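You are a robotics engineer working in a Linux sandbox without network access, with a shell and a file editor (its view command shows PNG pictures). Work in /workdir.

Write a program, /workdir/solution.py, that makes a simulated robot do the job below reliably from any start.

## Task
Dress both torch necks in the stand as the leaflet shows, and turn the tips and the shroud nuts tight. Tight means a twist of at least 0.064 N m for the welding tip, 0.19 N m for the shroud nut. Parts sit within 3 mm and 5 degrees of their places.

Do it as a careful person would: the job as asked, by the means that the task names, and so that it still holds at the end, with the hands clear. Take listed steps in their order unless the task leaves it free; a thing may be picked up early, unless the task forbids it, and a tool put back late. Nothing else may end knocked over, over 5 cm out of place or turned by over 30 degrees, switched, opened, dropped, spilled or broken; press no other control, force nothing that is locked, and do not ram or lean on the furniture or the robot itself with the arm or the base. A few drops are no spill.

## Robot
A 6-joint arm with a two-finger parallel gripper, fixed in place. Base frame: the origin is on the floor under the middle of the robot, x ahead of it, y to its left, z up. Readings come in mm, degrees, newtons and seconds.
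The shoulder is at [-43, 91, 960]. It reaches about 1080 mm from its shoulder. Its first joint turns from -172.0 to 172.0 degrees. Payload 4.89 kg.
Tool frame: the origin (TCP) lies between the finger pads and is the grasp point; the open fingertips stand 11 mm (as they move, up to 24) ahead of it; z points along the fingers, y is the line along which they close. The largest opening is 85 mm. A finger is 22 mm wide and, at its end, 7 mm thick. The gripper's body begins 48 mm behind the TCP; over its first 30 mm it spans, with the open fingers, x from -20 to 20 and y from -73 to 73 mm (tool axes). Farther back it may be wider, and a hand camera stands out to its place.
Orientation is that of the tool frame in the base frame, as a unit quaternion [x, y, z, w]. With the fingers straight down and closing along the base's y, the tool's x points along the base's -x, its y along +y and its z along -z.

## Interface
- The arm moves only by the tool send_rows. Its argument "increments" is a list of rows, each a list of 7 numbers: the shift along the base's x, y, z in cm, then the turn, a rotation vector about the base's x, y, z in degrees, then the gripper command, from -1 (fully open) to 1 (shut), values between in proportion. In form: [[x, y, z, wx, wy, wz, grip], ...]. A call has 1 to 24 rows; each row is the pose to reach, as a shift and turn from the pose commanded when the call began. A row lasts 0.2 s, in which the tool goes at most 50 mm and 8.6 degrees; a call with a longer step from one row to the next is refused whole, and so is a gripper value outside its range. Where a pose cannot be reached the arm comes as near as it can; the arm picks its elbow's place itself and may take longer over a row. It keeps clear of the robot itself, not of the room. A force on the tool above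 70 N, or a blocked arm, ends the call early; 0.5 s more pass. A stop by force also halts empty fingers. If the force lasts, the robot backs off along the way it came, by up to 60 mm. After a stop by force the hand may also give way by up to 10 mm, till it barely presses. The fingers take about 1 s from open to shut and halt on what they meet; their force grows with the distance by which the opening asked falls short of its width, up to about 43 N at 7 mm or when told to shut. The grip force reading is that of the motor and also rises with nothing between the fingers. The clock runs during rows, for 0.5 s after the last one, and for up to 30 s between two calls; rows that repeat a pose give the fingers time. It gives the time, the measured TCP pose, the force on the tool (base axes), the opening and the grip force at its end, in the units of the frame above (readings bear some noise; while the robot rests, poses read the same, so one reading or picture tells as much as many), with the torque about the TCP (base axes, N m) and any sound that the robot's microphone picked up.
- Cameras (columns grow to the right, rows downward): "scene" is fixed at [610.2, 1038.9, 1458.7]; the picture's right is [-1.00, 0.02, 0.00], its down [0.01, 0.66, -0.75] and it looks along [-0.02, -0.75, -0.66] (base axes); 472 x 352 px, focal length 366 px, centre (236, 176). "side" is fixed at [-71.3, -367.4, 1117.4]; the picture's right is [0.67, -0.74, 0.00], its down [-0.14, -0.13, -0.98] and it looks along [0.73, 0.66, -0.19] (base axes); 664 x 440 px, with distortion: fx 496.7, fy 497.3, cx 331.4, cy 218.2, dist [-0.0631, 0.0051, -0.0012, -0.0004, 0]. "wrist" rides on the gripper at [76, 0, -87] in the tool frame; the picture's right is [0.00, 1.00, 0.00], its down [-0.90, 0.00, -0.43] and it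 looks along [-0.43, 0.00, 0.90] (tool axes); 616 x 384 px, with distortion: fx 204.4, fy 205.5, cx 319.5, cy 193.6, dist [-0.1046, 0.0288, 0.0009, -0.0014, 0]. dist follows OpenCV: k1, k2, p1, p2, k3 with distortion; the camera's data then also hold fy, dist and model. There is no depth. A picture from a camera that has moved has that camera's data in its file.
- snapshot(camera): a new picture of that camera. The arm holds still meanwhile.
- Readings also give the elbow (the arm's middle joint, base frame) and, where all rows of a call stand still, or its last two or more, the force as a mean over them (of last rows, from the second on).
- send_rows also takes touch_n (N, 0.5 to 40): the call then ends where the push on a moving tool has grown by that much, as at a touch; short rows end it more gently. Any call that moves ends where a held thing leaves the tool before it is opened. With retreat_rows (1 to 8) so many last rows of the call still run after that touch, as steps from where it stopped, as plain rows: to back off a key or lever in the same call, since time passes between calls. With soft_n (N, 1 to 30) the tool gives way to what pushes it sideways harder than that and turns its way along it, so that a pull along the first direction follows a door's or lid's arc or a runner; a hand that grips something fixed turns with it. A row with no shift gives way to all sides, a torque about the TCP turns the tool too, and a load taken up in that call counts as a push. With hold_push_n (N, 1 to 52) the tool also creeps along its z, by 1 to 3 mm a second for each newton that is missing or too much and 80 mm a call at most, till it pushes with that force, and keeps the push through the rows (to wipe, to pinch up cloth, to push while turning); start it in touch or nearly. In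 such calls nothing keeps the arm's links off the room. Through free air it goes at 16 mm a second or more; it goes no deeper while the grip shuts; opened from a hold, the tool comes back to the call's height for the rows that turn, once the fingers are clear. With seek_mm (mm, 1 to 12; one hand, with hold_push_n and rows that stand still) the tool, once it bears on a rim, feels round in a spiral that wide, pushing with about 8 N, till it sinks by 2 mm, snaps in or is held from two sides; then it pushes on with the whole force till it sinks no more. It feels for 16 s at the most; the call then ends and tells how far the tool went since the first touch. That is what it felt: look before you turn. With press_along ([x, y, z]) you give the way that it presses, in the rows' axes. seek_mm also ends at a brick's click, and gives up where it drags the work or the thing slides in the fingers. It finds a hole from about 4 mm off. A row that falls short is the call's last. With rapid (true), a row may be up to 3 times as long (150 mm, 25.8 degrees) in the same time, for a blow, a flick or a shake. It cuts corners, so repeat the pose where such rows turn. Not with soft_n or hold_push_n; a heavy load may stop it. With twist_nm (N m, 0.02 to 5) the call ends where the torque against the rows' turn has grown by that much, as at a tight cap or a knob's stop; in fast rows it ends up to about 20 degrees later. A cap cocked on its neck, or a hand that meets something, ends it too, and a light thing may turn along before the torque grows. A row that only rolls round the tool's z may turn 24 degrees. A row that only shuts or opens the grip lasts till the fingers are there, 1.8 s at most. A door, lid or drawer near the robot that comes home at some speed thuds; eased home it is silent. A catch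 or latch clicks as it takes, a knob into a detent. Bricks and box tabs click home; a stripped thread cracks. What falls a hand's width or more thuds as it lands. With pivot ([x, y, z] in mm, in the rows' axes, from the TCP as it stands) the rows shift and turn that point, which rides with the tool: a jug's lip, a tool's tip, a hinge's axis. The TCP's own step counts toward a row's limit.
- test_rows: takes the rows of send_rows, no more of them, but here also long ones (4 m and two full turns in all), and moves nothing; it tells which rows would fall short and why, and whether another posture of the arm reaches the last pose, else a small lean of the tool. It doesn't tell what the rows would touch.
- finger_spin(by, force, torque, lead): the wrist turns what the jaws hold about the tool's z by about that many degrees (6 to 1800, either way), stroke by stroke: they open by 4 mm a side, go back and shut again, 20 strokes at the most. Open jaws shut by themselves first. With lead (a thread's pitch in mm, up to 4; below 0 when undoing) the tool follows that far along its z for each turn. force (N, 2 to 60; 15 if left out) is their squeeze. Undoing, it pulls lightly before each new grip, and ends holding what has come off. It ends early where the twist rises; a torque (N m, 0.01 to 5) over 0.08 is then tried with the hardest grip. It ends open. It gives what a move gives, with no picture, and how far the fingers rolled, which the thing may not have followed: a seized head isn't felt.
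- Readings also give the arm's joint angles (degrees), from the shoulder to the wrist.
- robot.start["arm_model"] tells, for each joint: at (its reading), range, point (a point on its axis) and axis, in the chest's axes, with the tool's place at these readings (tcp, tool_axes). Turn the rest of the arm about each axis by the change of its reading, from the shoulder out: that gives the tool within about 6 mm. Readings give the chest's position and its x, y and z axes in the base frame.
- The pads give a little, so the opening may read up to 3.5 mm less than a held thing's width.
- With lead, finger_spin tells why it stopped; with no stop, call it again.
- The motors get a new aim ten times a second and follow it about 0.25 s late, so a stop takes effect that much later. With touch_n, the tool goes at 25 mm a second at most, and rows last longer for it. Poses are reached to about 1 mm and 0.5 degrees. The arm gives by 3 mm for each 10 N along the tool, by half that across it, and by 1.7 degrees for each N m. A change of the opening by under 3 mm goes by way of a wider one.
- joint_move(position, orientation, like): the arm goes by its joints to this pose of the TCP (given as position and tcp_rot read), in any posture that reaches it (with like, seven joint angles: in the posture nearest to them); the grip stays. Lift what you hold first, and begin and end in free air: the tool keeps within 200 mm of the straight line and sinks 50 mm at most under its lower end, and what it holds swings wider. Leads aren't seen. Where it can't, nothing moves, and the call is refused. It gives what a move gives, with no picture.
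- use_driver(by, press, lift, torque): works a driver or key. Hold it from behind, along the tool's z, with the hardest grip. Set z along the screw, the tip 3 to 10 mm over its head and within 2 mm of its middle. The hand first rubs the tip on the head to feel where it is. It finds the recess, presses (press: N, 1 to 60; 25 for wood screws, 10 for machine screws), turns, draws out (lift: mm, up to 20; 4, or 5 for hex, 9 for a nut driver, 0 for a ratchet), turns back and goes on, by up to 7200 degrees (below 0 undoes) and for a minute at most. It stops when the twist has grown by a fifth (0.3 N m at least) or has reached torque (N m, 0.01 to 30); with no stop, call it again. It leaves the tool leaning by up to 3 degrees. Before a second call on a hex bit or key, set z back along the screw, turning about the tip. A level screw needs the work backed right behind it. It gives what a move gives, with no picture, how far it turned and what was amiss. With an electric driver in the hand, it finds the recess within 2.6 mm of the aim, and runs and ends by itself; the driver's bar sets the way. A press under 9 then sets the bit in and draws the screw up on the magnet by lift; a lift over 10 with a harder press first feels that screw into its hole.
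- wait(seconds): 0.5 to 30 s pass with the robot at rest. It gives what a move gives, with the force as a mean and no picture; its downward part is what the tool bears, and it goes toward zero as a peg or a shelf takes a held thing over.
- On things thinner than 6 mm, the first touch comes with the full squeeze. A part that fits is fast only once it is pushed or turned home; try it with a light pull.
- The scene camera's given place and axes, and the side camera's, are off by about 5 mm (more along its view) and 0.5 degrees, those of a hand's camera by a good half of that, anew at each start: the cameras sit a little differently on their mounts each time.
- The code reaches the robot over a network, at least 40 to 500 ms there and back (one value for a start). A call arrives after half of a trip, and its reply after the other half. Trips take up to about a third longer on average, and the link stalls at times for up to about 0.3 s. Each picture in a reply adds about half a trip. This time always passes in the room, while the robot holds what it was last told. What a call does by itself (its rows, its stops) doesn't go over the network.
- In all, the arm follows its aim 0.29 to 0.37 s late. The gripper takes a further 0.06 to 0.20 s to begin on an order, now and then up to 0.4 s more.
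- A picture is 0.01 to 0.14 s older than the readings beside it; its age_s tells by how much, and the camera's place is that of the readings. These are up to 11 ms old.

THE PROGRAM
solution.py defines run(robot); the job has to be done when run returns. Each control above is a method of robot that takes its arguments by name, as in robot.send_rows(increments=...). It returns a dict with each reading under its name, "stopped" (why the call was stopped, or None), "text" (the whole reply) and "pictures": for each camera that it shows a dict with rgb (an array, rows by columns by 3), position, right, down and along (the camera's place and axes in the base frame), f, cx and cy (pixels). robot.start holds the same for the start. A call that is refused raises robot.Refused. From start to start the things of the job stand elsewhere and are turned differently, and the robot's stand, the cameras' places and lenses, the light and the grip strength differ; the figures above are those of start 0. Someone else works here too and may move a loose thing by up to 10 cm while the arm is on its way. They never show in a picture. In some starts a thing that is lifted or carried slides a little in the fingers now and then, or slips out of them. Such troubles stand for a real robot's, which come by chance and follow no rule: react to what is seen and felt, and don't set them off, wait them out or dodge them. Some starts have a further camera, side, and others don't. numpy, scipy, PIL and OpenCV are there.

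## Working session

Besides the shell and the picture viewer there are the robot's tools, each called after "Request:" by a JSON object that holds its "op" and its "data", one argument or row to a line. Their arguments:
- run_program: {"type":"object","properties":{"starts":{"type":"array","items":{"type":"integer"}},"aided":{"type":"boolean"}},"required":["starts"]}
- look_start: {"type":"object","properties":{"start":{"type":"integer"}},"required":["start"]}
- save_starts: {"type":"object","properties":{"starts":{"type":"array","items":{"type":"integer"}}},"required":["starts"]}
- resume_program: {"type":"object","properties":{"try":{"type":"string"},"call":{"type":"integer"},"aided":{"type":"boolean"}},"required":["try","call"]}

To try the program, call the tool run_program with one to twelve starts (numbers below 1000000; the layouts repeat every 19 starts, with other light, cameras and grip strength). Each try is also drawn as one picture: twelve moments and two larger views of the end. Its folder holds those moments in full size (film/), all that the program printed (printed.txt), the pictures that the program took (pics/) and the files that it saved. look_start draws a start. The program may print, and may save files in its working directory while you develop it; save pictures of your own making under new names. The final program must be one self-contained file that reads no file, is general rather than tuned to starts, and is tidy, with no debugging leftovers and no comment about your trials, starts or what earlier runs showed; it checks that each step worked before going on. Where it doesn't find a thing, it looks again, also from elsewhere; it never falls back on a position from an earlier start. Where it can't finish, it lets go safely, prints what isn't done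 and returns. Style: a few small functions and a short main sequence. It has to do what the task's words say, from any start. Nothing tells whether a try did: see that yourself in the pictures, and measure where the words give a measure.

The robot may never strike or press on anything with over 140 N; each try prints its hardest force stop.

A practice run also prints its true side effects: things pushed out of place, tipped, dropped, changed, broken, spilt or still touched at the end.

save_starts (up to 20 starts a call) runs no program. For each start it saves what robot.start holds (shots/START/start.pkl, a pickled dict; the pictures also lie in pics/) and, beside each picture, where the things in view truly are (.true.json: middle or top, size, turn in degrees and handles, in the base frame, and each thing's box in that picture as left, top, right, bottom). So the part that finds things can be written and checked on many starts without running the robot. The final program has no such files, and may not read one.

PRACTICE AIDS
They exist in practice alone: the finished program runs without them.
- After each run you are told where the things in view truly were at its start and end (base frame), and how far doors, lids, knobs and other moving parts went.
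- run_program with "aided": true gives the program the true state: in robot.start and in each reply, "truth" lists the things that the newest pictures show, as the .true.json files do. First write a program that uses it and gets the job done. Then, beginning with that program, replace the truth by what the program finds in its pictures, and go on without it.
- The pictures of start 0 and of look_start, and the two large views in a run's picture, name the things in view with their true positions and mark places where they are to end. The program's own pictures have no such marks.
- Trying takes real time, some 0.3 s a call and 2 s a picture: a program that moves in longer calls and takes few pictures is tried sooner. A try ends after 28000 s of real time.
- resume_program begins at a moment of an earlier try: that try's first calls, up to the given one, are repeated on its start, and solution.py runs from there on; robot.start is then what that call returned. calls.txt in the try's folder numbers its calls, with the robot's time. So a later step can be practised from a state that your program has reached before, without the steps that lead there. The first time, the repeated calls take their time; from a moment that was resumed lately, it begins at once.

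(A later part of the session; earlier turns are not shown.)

```bash
cd /workdir; grep -n "def grip_pose" -A 45 runs/027_start85/solution.py; grep -n "^def take" -A 32 runs/027_start85/solution.py; cat dev/hooks.py dev/drop.py
```

```text
818:def grip_pose(part, rotation, floor):
819-    """The hand's pose with the pads' ends on the part, raised so far that they stay off the floor."""
820-    kind = part.kind
821-    pad = [-7 * rotation.inv().apply(UP)[0], 0, fingertip(kind.width) - 4.5]
822-    pose = Pose(part.at(kind.hold) - rotation.apply(pad), rotation)
823-    return pose.shifted(UP * max(0, floor + 1.5 - lowest(pose, hand_boxes(kind.width)[:1])))
824-
825-
826-def picks_across(part, goal):
827-    """The ways to grip a part across its axis, as (cost, part, pose). The hand leans so as to serve the goal too."""
828-    easiest = 45 * round(np.degrees(np.arccos(np.clip([part.axis[2], goal.axis[2]], -1, 1))).sum() / 90)
829-    for end in [part] + ([part.moved(0, turn(UP, 180))] if part.symmetric and easiest else []):
830-        for lean in np.unique(np.outer([-1, 1], easiest + np.arange(-20, 41, 10 if easiest else 5))):
831-            for rotation in hand_rotations(end, turn([0, 1, 0], -lean).apply(-UP)):
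832-                pose, way = grip_pose(end, rotation, part.bottom), square_to(rotation.apply([0, 1, 0]))
833-                for aside in {45: (0,), 90: (0, -6, 6, -12, 12)}.get(easiest, (0, -5, 5, -8, 8)):
834-                    yield abs(abs(lean) - easiest) + 5 * abs(aside), end, pose.shifted(aside * way)
835-
836-
837-def picks_endwise(part):
838-    """The ways to grip a lying part by its two ends, for when it has rolled up against something."""
839-    part = Part(part.kind._replace(width=part.length, hold=part.length / 2), part.foot, part.axis)
840-    reach = fingertip(part.length) + min(part.kind.outer)[0] - 2.5
841-    for rotation in hand_rotations(part, [0, 1, 0]) + hand_rotations(part, [0, -1, 0]):
842-        for aside in range(-8, 9, 2):
843-            pose = grip_pose(part, rotation, part.bottom).shifted(aside * square_to(part.axis))
844-            if pose.inverse().at(part.middle)[2] < reach:
845-                yield 70 + 40 * rotation.apply(UP)[2] + 2 * abs(aside), part, pose
846-
847-
848-def is_clear(arm, bench, pose, width, cloud, margin):
849-    """Whether the arm reaches a pose from above, and keeps a margin to all points there."""
850-    boxes = hand_boxes(width + OPENING)
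851-    return (hand_overlap(cloud, pose, boxes, margin) <= 0 and lowest(pose, boxes) > bench.height
852-            and np.allclose(bench.before_wall(pose).position, pose.position)
853-            and all(arm_line(pose.shifted(UP * rise), arm.base) is not None for rise in (0, HOVER + 10))
854-            and arm.overlap(pose, cloud, bench.height, boxes, margin) <= 0)
855-
856-
857-def free_poses(arm, bench, options, cloud):
858-    """Of (cost, part, pose) options, those that are clear, easy and roomy ones first."""
859-    roll, left = joints(arm.pose, arm.base)[5], dict(enumerate(options))
860-    costs = [cost + 0.03 * abs(joints(pose, arm.base)[5] - roll) for cost, _, pose in left.values()]
861-    ranked = [(cost + crowding, margin, i) for i, cost in enumerate(costs) for margin, crowding in ((12, 0), (6, 12), (3, 35), (1, 80))]
862-    for _, margin, i in sorted(ranked):
863-        if i in left:
1028:def take(arm, bench, part, goals, goal_cloud):
1029-    """Looks at a part from close by and grips it. None where no grip leads to a goal."""
1030-    kind, grip = part.kind, plan(arm, bench, part, goals, goal_cloud)
1031-    if not grip:
1032-        return None
1033-    arm.travel(grip.pick.shifted(UP * HOVER), bench, grip.held.kind.width + OPENING)
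1034-    views = [arm.look()]
1035-    bench.loose.remove(part)
1036-    part = refit(views, best_pose(views, [part], 9, 1), [(2, 0, 0), (0, 2, 0)], [UP * 3])
1037-    if (match(views, part)[0] < 0.3) if part.sunk > 0 else (belief(views, part, bench.grey) < 0.1):
1038-        raise Trouble(f'the {kind.name} is no longer where it was')
1039-    bench.loose.append(part)
1040-    grip = plan(arm, bench, part, goals, goal_cloud)
1041-    if not grip:
1042-        raise Trouble(f'there is no room to grip the {kind.name}')
1043-    kind = grip.held.kind
1044-    gripped = reach_down(arm, bench, grip.pick, kind.width + OPENING) and abs(arm.shut() - kind.width) < 3
1045-    bench.loose.remove(part)
1046-    if not gripped:
1047-        let_go(arm, kind)
1048-        raise Trouble(f'the fingers missed the {kind.name}')
1049-    arm.held = grip.held
1050-    return grip
1051-
1052-
1053-def lay_out(arm, bench, part):
1054-    """Moves a part that is hemmed in or upside down into the open, upright or with its top toward the robot.
1055-
1056-    False where it can't be gripped.
1057-    """
1058-    place = bench.open_place(part)
1059-    goals = bench.resting(part.kind, place, fallen=part.axis[2] < 0.7)
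1060-    if part.axis[2] < 0.7:
--
1328:def take(arm, *a):
1329-    g = _take(arm, *a)
1330-    if g:
1331-        _G.setdefault('dropped', []); job = (_G['job'][0], round(_G['job'][1][1]))
1332-        _G['fuse'] = None
1333-        if job not in _G['dropped'] and _rng.random() < DROP_P: _G['fuse'] = _rng.randint(1, DROP_N); _G['dropped'].append(job)
1334-    return g
1335-def follow(s, poses, **o):
1336-    if s.held and _G.get('fuse') and _G['tag'][-1:] == ['travel']:
1337-        if _G['fuse'] <= len(poses):
1338-            k = _G['fuse']; _G['fuse'] = None; h = s.held
1339-            _follow(s, poses[:max(k - 3, 0)]); s.held = None; s.opening = h.kind.width + 10
1340-            _follow(s, poses[max(k - 3, 0):k + 2]); say('DEV DROP', h.kind.name, s.pose.position)
1341-            s.open(h.kind.width + OPENING); raise Trouble('dev drop')
1342-        _G['fuse'] -= len(poses)
1343-    return _follow(s, poses, **o)
1344-Arm.follow = follow
1345-DROP_P, DROP_N = 0.35, 28


# ======== dev hooks
import time as _t, pickle as _pk, traceback as _tb, functools as _ft
np.set_printoptions(suppress=True, linewidth=200, precision=2)
_log = open('log.txt', 'w'); _G = {'views': [], 'tag': [], 'truth': None, 't0': _t.time()}
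def say(*a):
    arm = _G.get('arm'); print_('%6.1f' % (arm.reading['t'] if arm else 0), *a, file=_log, flush=True)
print_ = print
def print(*a): say('PRINT', *a)
def pp(p): return '%s %s ax %s' % (p.kind.name, p.middle.round(1), p.axis.round(3)) if p is not None else None
def true_near(p):
    T = [t for t in (_G['truth'] or []) if t['name'] == p.kind.name]
    if not T: return ''
    t = min(T, key=lambda t: np.linalg.norm(p.middle - t['centre']))
    return 'TRUE d=%s tilt %s' % ((p.middle - t['centre']).round(1), t['tilt'])
def _wrap(name, after=None, holder=None):
    g = globals() if holder is None else None
    f = g[name] if g else getattr(holder, name)
    @_ft.wraps(f)
    def w(*a, **k):
        _G['tag'].append(name)
        try:
            r = f(*a, **k)
            if after:
                try: after(r, *a, **k)
                except Exception as e: say('hook failed', name, e)
            return r
        finally: _G['tag'].pop()
    if g: g[name] = w
    else: setattr(holder, name, w)
class _Robot:
    def __init__(s, robot): s.r = robot; s.start = robot.start; s.Refused = robot.Refused
    def __getattr__(s, n):
        def f(**k):
            r = getattr(s.r, n)(**k)
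            if n == 'snapshot': _G['truth'] = r.get('truth'); _G['pic'] = r['pictures'][k['camera']]; return r
            ex = [l for l in r['text'].split('\n') if not l.startswith(('t:', 'position', 'tcp_rot', 'contact_f', 'moment', 'grip_w', 'grasp_f', 'joint', 'elbow', 'chest', 'mean f', 'truth'))]
            print_(r['t'], '/'.join(_G['tag'][-2:]), n, len(k.get('increments', [])), {a: b for a, b in k.items() if a not in ('increments', 'like', 'orientation', 'position')}, np.round(k.get('position', []), 1), r['position'], 'F', r.get('mean force', r['contact_force']), 'M', r['moment'], 'w', r['grip_width'], 'j6', r['joint angles'][6], '|'.join(ex)[:200], file=_G['calls'], flush=True)
            if _G['tag'][-1:] == ['tighten']: _G.setdefault('ramp', []).append(r['moment'][2])
            if ex and n != 'finger_spin' and 'as much as was asked' not in r['text']: say('   REPLY', '/'.join(_G['tag']), '|'.join(ex)[:160])
            if n == 'finger_spin': say('   spin', '|'.join(ex)[:70], r['position'])
            return r
        return f
_G['calls'] = open('moves.txt', 'w')
def _looked(v, arm):
    d = dict(_G['pic']); d['rgb'] = cv2.imencode('.png', d['rgb'][..., ::-1])[1].tobytes(); h = arm.held
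    _G['views'].append(dict(pic=d, p=v.pose.position, q=v.pose.rotation.as_quat(), w=arm.reading['grip_width'], mount=arm.mount, tag=list(_G['tag']), t=arm.reading['t'], truth=_G['truth'],
        held=None if h is None else (h.kind.name, h.foot, h.axis), job=_G.get('job')))
    _pk.dump(_G['views'][-1], _G['vf']); _G['vf'].flush()
_G['vf'] = open('views.pk', 'wb')
_wrap('look', _looked, Arm); _wrap('travel', None, Arm)
_wrap('measure_necks', lambda r, arm, b, v: say('necks', r, b.necks[0].foot, b.necks[1].foot, np.linalg.norm(b.necks[0].foot - b.necks[1].foot).round(2), 'mount', arm.mount))
_wrap('survey', lambda r, arm, b: say('survey: missing', [k.name for k in b.missing()], 'holder', b.holder, 'leaflet', b.leaflet, ))
_wrap('search', lambda r, b, kind, views, fallen: fallen and say('search', kind.name, fallen, [(round(float(s), 2), p.middle.round().tolist(), round(float(p.axis[2]), 1)) for s, p in r[:4]]), Bench)
_wrap('add', lambda r, b, p: _G['tag'][0] != 'survey' and say('add', p in b.loose, pp(p), true_near(p)), Bench)
_wrap('plan', lambda g, arm, b, p, *a: say(' plan NONE', pp(p)) if g is None else say(' plan', 'axis %s w %.0f' % (g.held.axis.round(2), g.held.kind.width), 'roll %.0f %.0f' % (joints(g.pick, arm.base)[5], joints(g.put, arm.base)[5])))
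_wrap('belief', lambda r, views, p, grey: _G.update(maxb=r) or _G['tag'][-2] in ('take', 'inspect') and say('  belief %.2f' % r, pp(p), true_near(p)))
_wrap('match', lambda r, views, p, *a, **k: _G['tag'][-2:-1] == ['take'] and not a and say('  match %.2f' % r[0], pp(p), true_near(p)))
_mh = measure_held
def measure_held(arm):
    h = arm.held; _mh(arm); say('  held', (arm.held.foot - h.foot).round(1), true_near(h.carried(arm.measured)))
_wrap('fit_holder', lambda r, b, views, *a: say('holder', a, b.holder, [round(float(match(views, p)[0]), 2) for p in b.in_holder(LINER) + b.in_holder(TIP)], true_near(b.in_holder(TIP)[1])), Bench)
_wrap('enter', lambda r, arm, mouth: say('  entered', r and (r.position - mouth.position)[:2], 'F', arm.force))
_wrap('insert', lambda r, arm, *a: say('  lowered', arm.measured.position, 'F', arm.force))
_wrap('tighten', lambda r, arm, t: say('   tighten', r, len(_G['ramp']), _G.pop('ramp')[-9:], 'w', arm.reading['grip_width']))
_wrap('is_on_neck', lambda r, *a, **k: say('  on neck', r))
for _n in ('take', 'measure_held', 'screw', 'inspect', 'look_again', 'sweep', 'lay_out'): _wrap(_n)
_fit_part = fit_part
def fit_part(arm, bench, kind, neck):
    _G['job'] = (kind.name, neck.foot); say('##', kind.name, 'real %.0f' % (_t.time() - _G['t0'])); return _fit_part(arm, bench, kind, neck)
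_init = Arm.__init__
def _init2(s, robot): _init(s, robot); _G['arm'] = s
Arm.__init__ = _init2
_run = run
def run(robot):
    try: _run(_Robot(robot)); say('END real %.0f' % (_t.time() - _G['t0']))
    except Exception: say('EXC', _tb.format_exc())
# dev only: lets go of the part somewhere on its way, to practise the recovery
import random as _r
_rng = _r.Random(); _follow = Arm.follow; _take = take
def take(arm, *a):
    g = _take(arm, *a)
    if g:
        _G.setdefault('dropped', []); job = (_G['job'][0], round(_G['job'][1][1]))
        _G['fuse'] = None
        if job not in _G['dropped'] and _rng.random() < DROP_P: _G['fuse'] = _rng.randint(1, DROP_N); _G['dropped'].append(job)
    return g
def follow(s, poses, **o):
    if s.held and _G.get('fuse') and _G['tag'][-1:] == ['travel']:
        if _G['fuse'] <= len(poses):
            k = _G['fuse']; _G['fuse'] = None; h = s.held
            _follow(s, poses[:max(k - 3, 0)]); s.held = None; s.opening = h.kind.width + 10
            _follow(s, poses[max(k - 3, 0):k + 2]); say('DEV DROP', h.kind.name, s.pose.position)
            s.open(h.kind.width + OPENING); raise Trouble('dev drop')
        _G['fuse'] -= len(poses)
    return _follow(s, poses, **o)
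Arm.follow = follow
DROP_P, DROP_N = 0.35, 28
```

```bash
cd /workdir; for s in 190 191 204; do echo "=== $s"; grep -n -m1 -A 40 "DEV DROP \(neck liner\|welding tip\)" runs/031_start$s/log.txt | grep -v search | cut -c1-190; done
```

```text
=== 190
8: 168.7 DEV DROP neck liner [802.12 201.35 912.16]
9- 170.5 PRINT Trying again: dev drop.
10- 188.0   on neck False
12- 248.9   belief 0.52 neck liner [817.3 160.2 743.2] ax [ 0.9  -0.43  0.02] TRUE d=[0.3 0.2 0.2] tilt 88
13- 248.9 add True neck liner [817.3 160.2 743.2] ax [ 0.9  -0.43  0.02] TRUE d=[0.3 0.2 0.2] tilt 88
14- 248.9  plan axis [-0.82 -0.   -0.57] w 8 roll -9 42
15- 267.6   belief 0.37 neck liner [817.3 160.2 743.2] ax [ 0.9  -0.43  0.02] TRUE d=[0.3 0.2 0.2] tilt 88
16- 267.6  plan axis [-0.82 -0.   -0.57] w 8 roll -9 -13
17- 279.2 PRINT Trying again: the fingers missed the neck liner.
18- 294.0   on neck False
20- 356.2   belief 0.52 neck liner [819.2 167.  743.9] ax [ 0.93 -0.36  0.08] TRUE d=[0.2 1.  0.9] tilt 88
21- 356.2 add True neck liner [819.2 167.  743.9] ax [ 0.93 -0.36  0.08] TRUE d=[0.2 1.  0.9] tilt 88
22- 356.2  plan axis [-0.82 -0.   -0.57] w 8 roll -6 42
23- 375.1   belief 0.00 neck liner [819.2 167.  743.9] ax [ 0.93 -0.36  0.08] TRUE d=[0.2 1.  0.9] tilt 88
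24- 375.1 PRINT Trying again: the neck liner is no longer where it was.
25- 390.1   on neck False
27- 451.9   belief 0.54 neck liner [818.8 166.3 743.5] ax [ 0.91 -0.41  0.07] TRUE d=[-0.2  0.3  0.5] tilt 88
28- 451.9 add True neck liner [818.8 166.3 743.5] ax [ 0.91 -0.41  0.07] TRUE d=[-0.2  0.3  0.5] tilt 88
29- 451.9  plan axis [-0.82  0.   -0.57] w 8 roll -8 42
30- 469.9   belief 0.01 neck liner [818.8 166.3 743.5] ax [ 0.91 -0.41  0.07] TRUE d=[-0.2  0.3  0.5] tilt 88
31- 469.9 PRINT Trying again: the neck liner is no longer where it was.
32- 485.3   on neck False
34- 548.2   belief 0.55 neck liner [818.9 166.4 743.2] ax [ 0.92 -0.4   0.05] TRUE d=[-0.1  0.4  0.2] tilt 88
35- 548.2 add True neck liner [818.9 166.4 743.2] ax [ 0.92 -0.4   0.05] TRUE d=[-0.1  0.4  0.2] tilt 88
36- 548.2  plan axis [-0.82 -0.   -0.57] w 8 roll -8 42
37- 566.7   belief 0.00 neck liner [818.9 166.4 743.2] ax [ 0.92 -0.4   0.05] TRUE d=[-0.1  0.4  0.2] tilt 88
38- 566.7 PRINT Trying again: the neck liner is no longer where it was.
39- 582.1   on neck False
41- 644.1   belief 0.55 neck liner [819.1 166.1 743.9] ax [ 0.91 -0.41  0.08] TRUE d=[0.1 0.1 0.9] tilt 88
42- 644.1 add True neck liner [819.1 166.1 743.9] ax [ 0.91 -0.41  0.08] TRUE d=[0.1 0.1 0.9] tilt 88
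43- 644.1  plan axis [-0.82 -0.   -0.57] w 8 roll -9 42
44- 662.7   belief 0.03 neck liner [819.1 166.1 743.9] ax [ 0.91 -0.41  0.08] TRUE d=[0.1 0.1 0.9] tilt 88
45- 662.7 PRINT Trying again: the neck liner is no longer where it was.
46- 678.1   on neck False
48- 738.3   belief 0.54 neck liner [819.1 166.2 743.1] ax [ 0.91 -0.41  0.06] TRUE d=[0.1 0.2 0.1] tilt 88
=== 191
56: 542.1 DEV DROP welding tip [818.46  18.08 839.68]
57- 544.1 PRINT Trying again: dev drop.
58- 554.2   on neck False
60- 621.0   belief 0.38 welding tip [835.6 -64.  794.2] ax [-0.65 -0.76  0.01] TRUE d=[-0.4 -0.   0.2] tilt 90
61- 621.0 add True welding tip [835.6 -64.  794.2] ax [-0.65 -0.76  0.01] TRUE d=[-0.4 -0.   0.2] tilt 90
62- 621.0  plan axis [ 0.91  0.   -0.42] w 12 roll 71 115
63- 637.8   belief 0.39 welding tip [835.6 -64.  794.2] ax [-0.65 -0.76  0.01] TRUE d=[-0.4 -0.   0.2] tilt 90
64- 637.8  plan axis [ 0.91  0.   -0.42] w 12 roll 71 81
65- 652.4 PRINT Trying again: the fingers missed the welding tip.
66- 665.9   on neck False
68- 732.2   belief 0.42 welding tip [837.1 -62.2 794.6] ax [-0.75 -0.66  0.03] TRUE d=[ 0.1 -0.2  0.6] tilt 90
69- 732.2 add True welding tip [837.1 -62.2 794.6] ax [-0.75 -0.66  0.03] TRUE d=[ 0.1 -0.2  0.6] tilt 90
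70- 732.2  plan NONE welding tip [837.1 -62.2 794.6] ax [-0.75 -0.66  0.03]
71- 732.2  plan axis [ 0.17  0.   -0.98] w 12 roll 151 118
72- 750.2   match 0.22 welding tip [840.1 -85.5 801.5] ax [0. 0. 1.] TRUE d=[  3.1 -23.5   7.5] tilt 90
73- 750.2 PRINT Trying again: the welding tip is no longer where it was.
74- 762.0   on neck False
76- 830.3   belief 0.40 welding tip [ 890.1 -177.3  745.9] ax [-0.56  0.83 -0.05] TRUE d=[-0.9 -0.3 -0.1] tilt 90
77- 830.3 add True welding tip [ 890.1 -177.3  745.9] ax [-0.56  0.83 -0.05] TRUE d=[-0.9 -0.3 -0.1] tilt 90
78- 830.3  plan axis [ 0.82  0.   -0.57] w 12 roll 62 112
79- 847.3   belief 0.35 welding tip [837.1 -62.2 794.6] ax [-0.75 -0.66  0.03] TRUE d=[ 0.1 -0.2  0.6] tilt 90
80- 847.3  plan axis [ 0.82  0.   -0.57] w 12 roll 62 63
81- 862.1 PRINT Trying again: the fingers missed the welding tip.
82- 875.0   on neck False
84- 937.2   belief 0.42 welding tip [834.4 -57.8 794.6] ax [-0.84 -0.53  0.03] TRUE d=[-0.6  0.2  0.6] tilt 90
85- 937.2 add True welding tip [834.4 -57.8 794.6] ax [-0.84 -0.53  0.03] TRUE d=[-0.6  0.2  0.6] tilt 90
86- 937.2  plan axis [ 0.71 -0.   -0.71] w 12 roll 52 112
87- 953.3   belief 0.38 welding tip [834.4 -57.8 794.6] ax [-0.84 -0.53  0.03] TRUE d=[-0.6  0.2  0.6] tilt 90
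88- 953.3  plan axis [ 0.71 -0.   -0.71] w 12 roll 52 53
89- 976.6    REPLY insert/travel stopped in row 6: the held thing left the tool; the commanded pose is now the measured one
90- 980.4 PRINT Trying again: the welding tip slipped.
91- 989.6   on neck False
93-1053.0   belief 0.38 welding tip [769.6 126.1 746.4] ax [-0.52 -0.86  0.01] TRUE d=[-0.4 -0.9  0.4] tilt 90
94-1053.0 add True welding tip [769.6 126.1 746.4] ax [-0.52 -0.86  0.01] TRUE d=[-0.4 -0.9  0.4] tilt 90
95-1053.0  plan NONE welding tip [769.6 126.1 746.4] ax [-0.52 -0.86  0.01]
96-1053.0  plan axis [-0.91  0.   -0.42] w 12 roll 142 147
=== 204
8: 172.6 DEV DROP neck liner [831.67 210.18 865.  ]
9- 174.5 PRINT Trying again: dev drop.
10- 193.0   on neck False
12- 245.8   belief 0.56 neck liner [832.3 211.4 773.3] ax [-0.   -0.02  1.  ] TRUE d=[ 0.3 -0.6  1.3] tilt 0
13- 245.8 add True neck liner [832.3 211.4 773.3] ax [-0.   -0.02  1.  ] TRUE d=[ 0.3 -0.6  1.3] tilt 0
14- 245.8  plan axis [-0. -0. -1.] w 8 roll 115 126
15- 258.8   match 0.54 neck liner [831.9 211.7 773.3] ax [-0.   -0.02  1.  ] TRUE d=[-0.1 -0.3  1.3] tilt 0
16- 258.8  plan axis [-0. -0. -1.] w 8 roll 115 111
17- 289.6   held [0. 0. 0.] TRUE d=[-0.3  0.6  1.3] tilt 1
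18- 293.2   entered [0. 0.] F [ 0.07 -0.1   0.15]
19- 298.4   lowered [769.9 459.5 902.1] F [0.9 1.7 0.8]
20- 310.3   on neck True
21- 310.3 ## neck liner real 443
22- 310.3  plan axis [ 0.  0. -1.] w 8 roll 133 149
23- 327.1   match 0.56 neck liner [831.1 166.7 772.1] ax [0. 0. 1.] TRUE d=[ 0.1 -0.3  0.1] tilt 0
24- 327.1  plan axis [ 0.  0. -1.] w 8 roll 133 134
25- 355.3   held [0. 0. 0.] TRUE d=[-0.7  0.1 -0.7] tilt 0
26- 358.9   entered [0. 0.] F [0.01 0.26 0.01]
27- 364.2   lowered [770.2 339.8 902. ] F [-0.5  0.6  1.2]
28- 375.7   on neck True
29- 375.7 ## insulator ring real 539
30- 375.7  plan axis [ 0.  0. -1.] w 22 roll 158 141
31- 388.3   belief 0.57 insulator ring [688.6 396.3 747.2] ax [0. 0. 1.] TRUE d=[-0.4 -0.7  0.2] tilt 0
32- 388.3  plan axis [ 0.  0. -1.] w 22 roll 158 156
33- 413.4   held [0. 0. 0.] TRUE d=[-0.8  0.4  0.4] tilt 0
34- 417.1   entered [0. 0.] F [-1.33  0.69 -0.03]
35- 421.1   lowered [769.9 459.9 866.9] F [-1.4  0.4 -0.2]
36- 426.1   on neck True
37- 426.1 ## insulator ring real 599
38- 426.1  plan axis [-0.42  0.   -0.91] w 22 roll 17 143
39- 458.9   belief 0.56 insulator ring [891.7 599.6 747.2] ax [0. 0. 1.] TRUE d=[-0.3 -0.4  0.2] tilt 0
40- 458.9  plan axis [-0.42  0.   -0.91] w 22 roll 17 15
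41- 485.4 DEV DROP insulator ring [882.13 590.02 802.54]
42- 487.3 PRINT Trying again: dev drop.
43- 499.2   on neck False
45- 544.4   belief 0.56 insulator ring [891.7 599.  747.7] ax [-0.02  0.01  1.  ] TRUE d=[-0.3 -1.   0.7] tilt 0
46- 544.4 add True insulator ring [891.7 599.  747.7] ax [-0.02  0.01  1.  ] TRUE d=[-0.3 -1.   0.7] tilt 0
47- 544.4  plan axis [-0.42 -0.   -0.91] w 22 roll 17 114
48- 578.9   belief 0.58 insulator ring [891.8 598.8 747.7] ax [-0.02  0.01  1.  ] TRUE d=[-0.2 -1.2  0.7] tilt 0
```

```bash
cd /workdir; awk '$1>265 && $1<282' runs/031_start190/moves.txt | cut -c1-260; echo; awk '$1>636 && $1<655' runs/031_start191/moves.txt | cut -c1-260; echo;  awk '$1>953 && $1<980' runs/031_start191/moves.txt | cut -c1-260
```

```text
265.3 take/travel send_rows 4 {} [] [842.7, 142.3, 864.1] F [0.7, 0.1, 0.0] M [0.01, 0.04, -0.01] w 19.4 j6 8.7 
266.4 take/travel send_rows 2 {} [] [841.7, 141.8, 830.9] F [0.5, -0.8, -0.4] M [0.01, 0.01, 0.01] w 19.4 j6 8.6 
267.6 take/look wait 0 {'seconds': 0.5} [] [841.5, 142.0, 830.9] F [-0.25, 0.05, 0.0] M [0.02, 0.01, 0.02] w 19.4 j6 8.7 
269.4 take joint_move 0 {} [842.4 142.8 831.4] [842.2, 142.5, 831.0] F [0.0, 0.0, 0.8] M [-0.03, 0.0, -0.02] w 19.4 j6 8.7 
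272.6 take send_rows 12 {'touch_n': 6} [] [842.2, 142.4, 775.0] F [0.8, 0.0, 0.2] M [-0.01, 0.03, 0.03] w 19.4 j6 8.7 
273.5 take joint_move 0 {} [842.4 142.8 771.4] [842.3, 142.4, 771.8] F [0.2, -0.2, -0.3] M [-0.02, -0.01, 0.01] w 19.4 j6 8.7 
275.3 take send_rows 2 {} [] [842.4, 142.3, 772.2] F [0.05, -0.13, 1.09] M [-0.02, 0.01, -0.01] w 0.0 j6 8.7 
276.8 take send_rows 2 {} [] [843.2, 142.8, 771.2] F [-0.08, -0.17, 0.39] M [-0.02, 0.02, 0.01] w 19.9 j6 8.7 
279.2 take send_rows 8 {} [] [843.2, 142.6, 831.9] F [-0.5, -0.6, -0.5] M [0.0, -0.01, 0.05] w 19.9 j6 8.7 
281.9 is_on_neck/travel send_rows 2 {} [] [841.9, 142.0, 865.7] F [0.7, 0.6, -0.4] M [-0.01, -0.05, -0.01] w 19.9 j6 8.7 

636.5 take/travel send_rows 1 {} [] [840.7, -72.2, 879.4] F [-0.4, 0.7, 0.8] M [-0.02, -0.02, -0.01] w 24.0 j6 -71.1 
637.8 take/look wait 0 {'seconds': 0.5} [] [840.7, -72.2, 879.3] F [0.06, 0.26, 0.14] M [-0.03, 0.01, -0.02] w 24.0 j6 -71.1 
641.1 take joint_move 0 {} [840.3 -72.  879.5] [840.7, -72.2, 879.3] F [0.9, -0.2, -0.3] M [0.02, -0.03, -0.04] w 24.0 j6 -71.1 
644.5 take send_rows 12 {'touch_n': 6} [] [840.9, -72.3, 822.4] F [0.3, 0.4, 0.5] M [-0.03, -0.01, 0.04] w 24.0 j6 -71.1 
645.6 take joint_move 0 {} [840.3 -72.  819.5] [840.1, -71.8, 819.7] F [0.2, 0.3, -0.1] M [0.0, 0.04, 0.02] w 24.0 j6 -71.0 
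647.7 take send_rows 2 {} [] [840.2, -73.3, 824.0] F [-0.84, -1.46, 5.75] M [0.0, 0.08, 0.04] w 0.0 j6 -71.1 
649.9 take send_rows 2 {} [] [840.1, -73.5, 824.0] F [-0.04, -0.24, 0.31] M [0.03, 0.0, -0.01] w 24.0 j6 -71.2 
652.4 take send_rows 8 {} [] [839.9, -71.9, 879.0] F [0.6, 0.1, -0.9] M [0.01, -0.03, -0.01] w 24.0 j6 -71.0 

953.3 take/look wait 0 {'seconds': 0.5} [] [825.4, -57.4, 878.4] F [0.03, -0.29, -0.04] M [0.03, 0.0, -0.01] w 23.6 j6 -52.3 
956.4 take joint_move 0 {} [825.7 -58.1 878.5] [825.4, -57.4, 878.4] F [0.3, 0.5, 0.3] M [-0.03, 0.04, -0.03] w 23.6 j6 -52.3 
959.7 take send_rows 12 {'touch_n': 6} [] [825.3, -58.4, 821.7] F [-0.1, -0.9, -0.6] M [0.02, -0.01, 0.02] w 23.6 j6 -52.4 
960.9 take joint_move 0 {} [825.7 -58.1 818.5] [825.5, -58.6, 818.7] F [-0.4, 0.3, -0.6] M [-0.02, 0.03, 0.04] w 23.6 j6 -52.4 
962.8 take send_rows 2 {} [] [825.5, -58.5, 818.6] F [0.12, -0.01, -0.05] M [0.01, 0.0, -0.01] w 12.2 j6 -52.4 
966.8 insert/travel send_rows 6 {} [] [825.3, -58.1, 862.5] F [-0.1, -0.1, -0.4] M [0.03, 0.03, 0.0] w 12.2 j6 -52.4 
967.9 insert/travel send_rows 1 {} [] [825.4, -58.1, 870.1] F [-0.4, -0.7, -0.5] M [0.01, 0.02, -0.01] w 12.2 j6 -52.4 
970.0 insert/travel send_rows 6 {} [] [828.2, -13.1, 870.0] F [0.1, 0.2, -1.4] M [0.02, 0.0, 0.02] w 12.2 j6 -52.1 
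972.2 insert/travel send_rows 6 {} [] [824.1, 28.0, 867.2] F [0.0, 0.1, -0.5] M [0.0, -0.02, -0.01] w 12.2 j6 -52.5 
974.3 insert/travel send_rows 6 {} [] [815.5, 69.2, 860.9] F [0.0, -0.2, 0.0] M [0.0, 0.0, -0.01] w 12.2 j6 -52.1 
976.6 insert/travel send_rows 6 {} [] [802.9, 107.9, 871.5] F [0.8, 0.2, -0.5] M [0.01, 0.04, -0.01] w 12.2 j6 -52.4 
978.7 insert/travel send_rows 6 {} [] [790.0, 139.2, 871.8] F [0.9, -0.1, 0.0] M [-0.05, 0.0, -0.05] w 0.0 j6 -52.2 stopped in row 6: the held thing left the tool; the commanded pose is now the measured one
```

```bash
cd /workdir; ls runs | sed 's/_start.*//' | sort | uniq -c | tr '\n' ' '; echo; grep -h -B3 -A3 "belief.*\(liner\|tip\).*tilt \(8\|9\)[0-9]" runs/02[0-9]_*/log.txt | grep -v search | grep -v "on neck" | cut -c1-160 | head -120
```

```text
      1 002       1 003       1 004       1 005       1 006       1 007       1 008       1 009       2 010      12 011      12 012      10 013       3 014       4 015       3 016       3 017      10 018       8 019       8 020       5 021       6 022       8 023       8 024      10 025      12 026      12 027      12 028       1 029      12 030      10 031 
 162.0 PRINT Trying again: the neck liner slipped.
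 243.9   belief 0.25 neck liner [702.6 294.1 754.6] ax [-0.12  0.99 -0.05] TRUE d=[-0.4  0.1 -0.4] tilt 88
 280.8   belief 0.00 neck liner [945.9   5.  746.8] ax [-0.87  0.48 -0.1 ] TRUE d=[ 231.9 -134.   -25.2] tilt 0
 319.1   belief 0.00 neck liner [664.1 468.8 745.2] ax [ 1.    0.   -0.02] TRUE d=[-38.9 174.8  -9.8] tilt 88
 428.1   belief 0.02 neck liner [641.4 278.2 777.5] ax [-0.01 -1.    0.03] TRUE d=[-61.6 -15.8  22.5] tilt 88
 466.2   belief 0.12 neck liner [641.4 430.6 759.3] ax [-0.21  0.93 -0.29] TRUE d=[-61.6 136.6   4.3] tilt 88
 569.1   belief 0.00 neck liner [727.8 440.3 742.4] ax [ 0.01 -1.    0.02] TRUE d=[ 24.8 146.3 -12.6] tilt 88
 609.5   belief 0.00 neck liner [656.8 231.3 747.2] ax [-0.99 -0.03 -0.12] TRUE d=[-46.2 -62.7  -7.8] tilt 88
 646.1   belief 0.06 neck liner [692.5 413.  742.1] ax [-0.04 -1.    0.04] TRUE d=[-10.5 119.  -12.9] tilt 88
 646.1  plan lean 0 roll -120 -113
 665.5   match 0.64 neck liner [713.5 138.3 772.1] ax [0. 0. 1.] TRUE d=[-0.5 -0.7  0.1] tilt 0
 665.5  plan lean 0 roll -120 -113
--
 706.1 PRINT Trying again: no neck liner is at hand.
 790.0   belief 0.08 neck liner [511.4 218.4 744.8] ax [ 0.31 -0.95  0.03] TRUE d=[-191.6  -75.6  -10.2] tilt 88
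 822.3   belief 0.01 neck liner [697.8  16.9 743.2] ax [-0.4   0.92  0.04] 
 949.5   belief 0.08 neck liner [626.3 433.1 749.6] ax [0.04 1.   0.02] 
 989.9   belief 0.02 neck liner [641.5 278.5 777.4] ax [-0.01 -1.    0.06] TRUE d=[-61.5 -15.5  22.4] tilt 88
1100.3   belief 0.00 neck liner [718.  453.9 746.5] ax [0.02 0.98 0.19] TRUE d=[ 15.  159.9  -8.5] tilt 88
1130.2   belief 0.00 neck liner [727.3 441.4 742. ] ax [-0.01 -1.    0.03] TRUE d=[ 24.3 147.4 -13. ] tilt 88
1170.8   belief 0.00 neck liner [655.3 230.  748.5] ax [ 0.94 -0.17  0.3 ] TRUE d=[-47.7 -64.   -6.5] tilt 88
1170.8 PRINT Trying again: no neck liner is at hand.
1353.7   belief 0.30 neck liner [702.2 293.6 751.5] ax [-0.12  0.99 -0.01] TRUE d=[-0.8 -0.4 -3.5] tilt 88
1353.7 add True neck liner [702.2 293.6 751.5] ax [-0.12  0.99 -0.01] TRUE d=[-0.8 -0.4 -3.5] tilt 88
1353.7  plan NONE neck liner [702.2 293.6 751.5] ax [-0.12  0.99 -0.01]
1353.7  plan NONE neck liner [702.2 293.6 751.5] ax [-0.12  0.99 -0.01]
--
 233.1 PRINT Trying again: the neck liner slipped.
 321.2   belief 0.56 neck liner [808.6 201.5 743.9] ax [-0.48  0.87  0.07] TRUE d=[-1.4  0.5  0.9] tilt 88
 321.2 add True neck liner [808.6 201.5 743.9] ax [-0.48  0.87  0.07] TRUE d=[-1.4  0.5  0.9] tilt 88
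 321.2  plan NONE neck liner [808.6 201.5 743.9] ax [-0.48  0.87  0.07]
 321.2  plan lean 120 roll -53 56
 358.0   belief 0.59 neck liner [808.9 200.8 743.9] ax [-0.48  0.88  0.07] TRUE d=[-1.1 -0.2  0.9] tilt 88
 358.0  plan lean 120 roll -54 -27
 428.9   belief 0.56 neck liner [558.1 120.9 743.4] ax [-0.77  0.64  0.06] TRUE d=[-0.9 -0.1  0.4] tilt 88
 428.9 add True neck liner [558.1 120.9 743.4] ax [-0.77  0.64  0.06] TRUE d=[-0.9 -0.1  0.4] tilt 88
 428.9  plan lean -45 roll 132 124
 448.2   belief 0.60 neck liner [557.6 122.1 743.4] ax [-0.78  0.62  0.06] TRUE d=[-1.4  1.1  0.4] tilt 88
 448.2  plan lean -45 roll 133 138
 489.8   held [2.1 0.  2.1] TRUE d=[0.4 0.1 2.7] tilt 1
 494.5   entered [0. 0.] F [-0.01  0.07 -0.05]
--
 155.8 PRINT Trying again: dev drop.
 238.6   belief 0.52 neck liner [828.9  66.2 742.8] ax [0.03 1.   0.07] TRUE d=[-0.1  0.2 -0.2] tilt 88
 238.6 add True neck liner [828.9  66.2 742.8] ax [0.03 1.   0.07] TRUE d=[-0.1  0.2 -0.2] tilt 88
 238.6  plan NONE neck liner [828.9  66.2 742.8] ax [0.03 1.   0.07]
 238.6  plan axis [ 0.  0. -1.] w 8 roll 118 125
--
 158.4 PRINT Trying again: dev drop.
 238.1   belief 0.56 neck liner [718.5 288.4 742.8] ax [ 0.27 -0.96  0.05] TRUE d=[-0.5 -0.6 -0.2] tilt 88
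 238.1 add True neck liner [718.5 288.4 742.8] ax [ 0.27 -0.96  0.05] TRUE d=[-0.5 -0.6 -0.2] tilt 88
 238.1  plan NONE neck liner [718.5 288.4 742.8] ax [ 0.27 -0.96  0.05]
 238.1  plan axis [ 0.  0. -1.] w 8 roll 124 119
--
 928.2 PRINT Trying again: dev drop.
1007.0   belief 0.39 welding tip [767.3 209.  747.2] ax [ 0.69 -0.72  0.04] TRUE d=[-0.7 -0.   1.2] tilt 90
1007.0 add True welding tip [767.3 209.  747.2] ax [ 0.69 -0.72  0.04] TRUE d=[-0.7 -0.   1.2] tilt 90
1007.0  plan NONE welding tip [767.3 209.  747.2] ax [ 0.69 -0.72  0.04]
1007.0  plan axis [ 0.  0. -1.] w 12 roll 104 125
--
1174.2 ## welding tip real 1740
1174.2  plan NONE welding tip [767.3 209.  747.2] ax [ 0.69 -0.72  0.04]
1174.2  plan axis [-1.  0.  0.] w 12 roll -50 -109
1190.8   belief 0.38 welding tip [767.2 208.5 747.2] ax [ 0.68 -0.73  0.04] TRUE d=[-0.8 -0.5  1.2] tilt 90
1190.8  plan axis [-1.  0. -0.] w 12 roll -51 -109
1248.8   belief 0.40 welding tip [518.5 210.4 746.7] ax [-0.17 -0.99  0.01] TRUE d=[-0.5 -0.6  0.7] tilt 90
1248.8 add True welding tip [518.5 210.4 746.7] ax [-0.17 -0.99  0.01] TRUE d=[-0.5 -0.6  0.7] tilt 90
1248.8  plan axis [-0.71 -0.   -0.71] w 12 roll -84 126
1273.3   belief 0.28 welding tip [518.  209.1 746.7] ax [-0.14 -0.99  0.01] TRUE d=[-1.  -1.9  0.7] tilt 90
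1273.3  plan axis [-0.82  0.   -0.57] w 12 roll -89 -97
1318.0   held [0. 0. 0.] TRUE d=[-2.1 -0.3  2. ] tilt 1
1339.1   entered [-0.9  -0.52] F [-3.36  0.45  5.37]
--
1401.0 PRINT Trying again: no welding tip is at hand.
1491.0   belief 0.00 welding tip [896.5 -81.4 746.3] ax [-0.33 -0.94  0.02] TRUE d=[ 32.5 -50.4 -47.7] tilt 90
1519.8   belief 0.01 welding tip [689.6 -27.6 749.9] ax [-0.83 -0.55 -0.1 ] TRUE d=[-174.4    3.4  -44.1] tilt 90
1547.7   belief 0.40 welding tip [863.8 -31.  794. ] ax [0.22 0.97 0.03] TRUE d=[-0.2 -0.   0. ] tilt 90
1547.7 add True welding tip [863.8 -31.  794. ] ax [0.22 0.97 0.03] TRUE d=[-0.2 -0.   0. ] tilt 90
1547.7  plan axis [-0.82 -0.   -0.57] w 12 roll 77 112
1574.0   belief 0.39 welding tip [864.3 -30.1 794. ] ax [0.26 0.97 0.03] TRUE d=[0.3 0.9 0. ] tilt 90
1574.0  plan axis [-0.71  0.   -0.71] w 12 roll 70 85
1622.1   held [0. 0. 0.] TRUE d=[ 0.3 -0.3  0.9] tilt 2
1626.0   entered [0. 0.] F [-0.22 -0.47  4.37]
--
 652.7 PRINT Trying again: dev drop.
 744.7   belief 0.34 welding tip [800.4 216.7 747.3] ax [1.   0.03 0.07] TRUE d=[ 0.4 -1.3  1.3] tilt 90
 744.7 add True welding tip [800.4 216.7 747.3] ax [1.   0.03 0.07] TRUE d=[ 0.4 -1.3  1.3] tilt 90
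 744.7  plan axis [-0.82  0.   -0.57] w 12 roll 8 132
 769.0   belief 0.35 welding tip [801.1 216.8 747.3] ax [1.   0.05 0.07] TRUE d=[ 1.1 -1.2  1.3] tilt 90
 769.0  plan axis [-0.82 -0.   -0.57] w 12 roll 9 10
 805.2   held [0. 0. 0.] TRUE d=[-0.3 -2.9  0.7] tilt 4
 818.5   entered [-1.13 -0.65] F [ 0.06 -1.29  3.48]
--
 232.4 PRINT Trying again: dev drop.
 315.1   belief 0.56 neck liner [742.9 102.2 743.7] ax [-0.4   0.92  0.03] TRUE d=[-0.1  0.2  0.7] tilt 88
 315.1 add True neck liner [742.9 102.2 743.7] ax [-0.4   0.92  0.03] TRUE d=[-0.1  0.2  0.7] tilt 88
 315.1  plan NONE neck liner [742.9 102.2 743.7] ax [-0.4   0.92  0.03]
 315.1  plan NONE neck liner [742.9 102.2 743.7] ax [-0.4   0.92  0.03]
--
 218.4 PRINT Trying again: the neck liner slipped.
 275.3   belief 0.54 neck liner [681.1 144.  742.6] ax [-0.98 -0.19  0.07] TRUE d=[ 0.1  1.  -0.4] tilt 88
 275.3 add True neck liner [681.1 144.  742.6] ax [-0.98 -0.19  0.07] TRUE d=[ 0.1  1.  -0.4] tilt 88
 275.3  plan NONE neck liner [681.1 144.  742.6] ax [-0.98 -0.19  0.07]
 275.3  plan NONE neck liner [681.1 144.  742.6] ax [-0.98 -0.19  0.07]
--
 339.2 add True gas shroud [410.8 210.3 777. ] ax [-0.  0.  1.] TRUE d=[0.8 0.3 1. ] tilt 0
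 339.2  plan NONE neck liner [681.1 144.  742.6] ax [-0.98 -0.19  0.07]
 339.2  plan axis [ 0.  1. -0.] w 56 roll 99 46
 360.4   belief 0.52 neck liner [681.2 144.2 742.6] ax [-0.98 -0.17  0.07] TRUE d=[ 0.2  1.2 -0.4] tilt 88
 360.4  plan axis [ 0.  1. -0.] w 56 roll 98 99
 374.1    REPLY lay_out/travel stopped in row 6: the held thing left the tool; the commanded pose is now the measured one
 378.9 PRINT Trying again: the neck liner slipped.
 438.5   belief 0.55 neck liner [663.  169.9 743.4] ax [-1.   -0.    0.05] TRUE d=[-0.  -0.1  0.4] tilt 88
 438.5 add True neck liner [663.  169.9 743.4] ax [-1.   -0.    0.05] TRUE d=[-0.  -0.1  0.4] tilt 88
 438.5  plan NONE neck liner [663.  169.9 743.4] ax [-1.   -0.    0.05]
 438.5  plan axis [-0.  1.  0.] w 56 roll 88 122
 453.2   belief 0.54 neck liner [663.  170.1 743.4] ax [-1.   -0.01  0.05] TRUE d=[0.  0.1 0.4] tilt 88
 453.2  plan axis [ 0.  1. -0.] w 56 roll 88 87
 514.8   belief 0.57 neck liner [529.7 421.  743.1] ax [-0.86 -0.51  0.04] TRUE d=[0.7 0.  0.1] tilt 88
 514.8 add True neck liner [529.7 421.  743.1] ax [-0.86 -0.51  0.04] TRUE d=[0.7 0.  0.1] tilt 88
```

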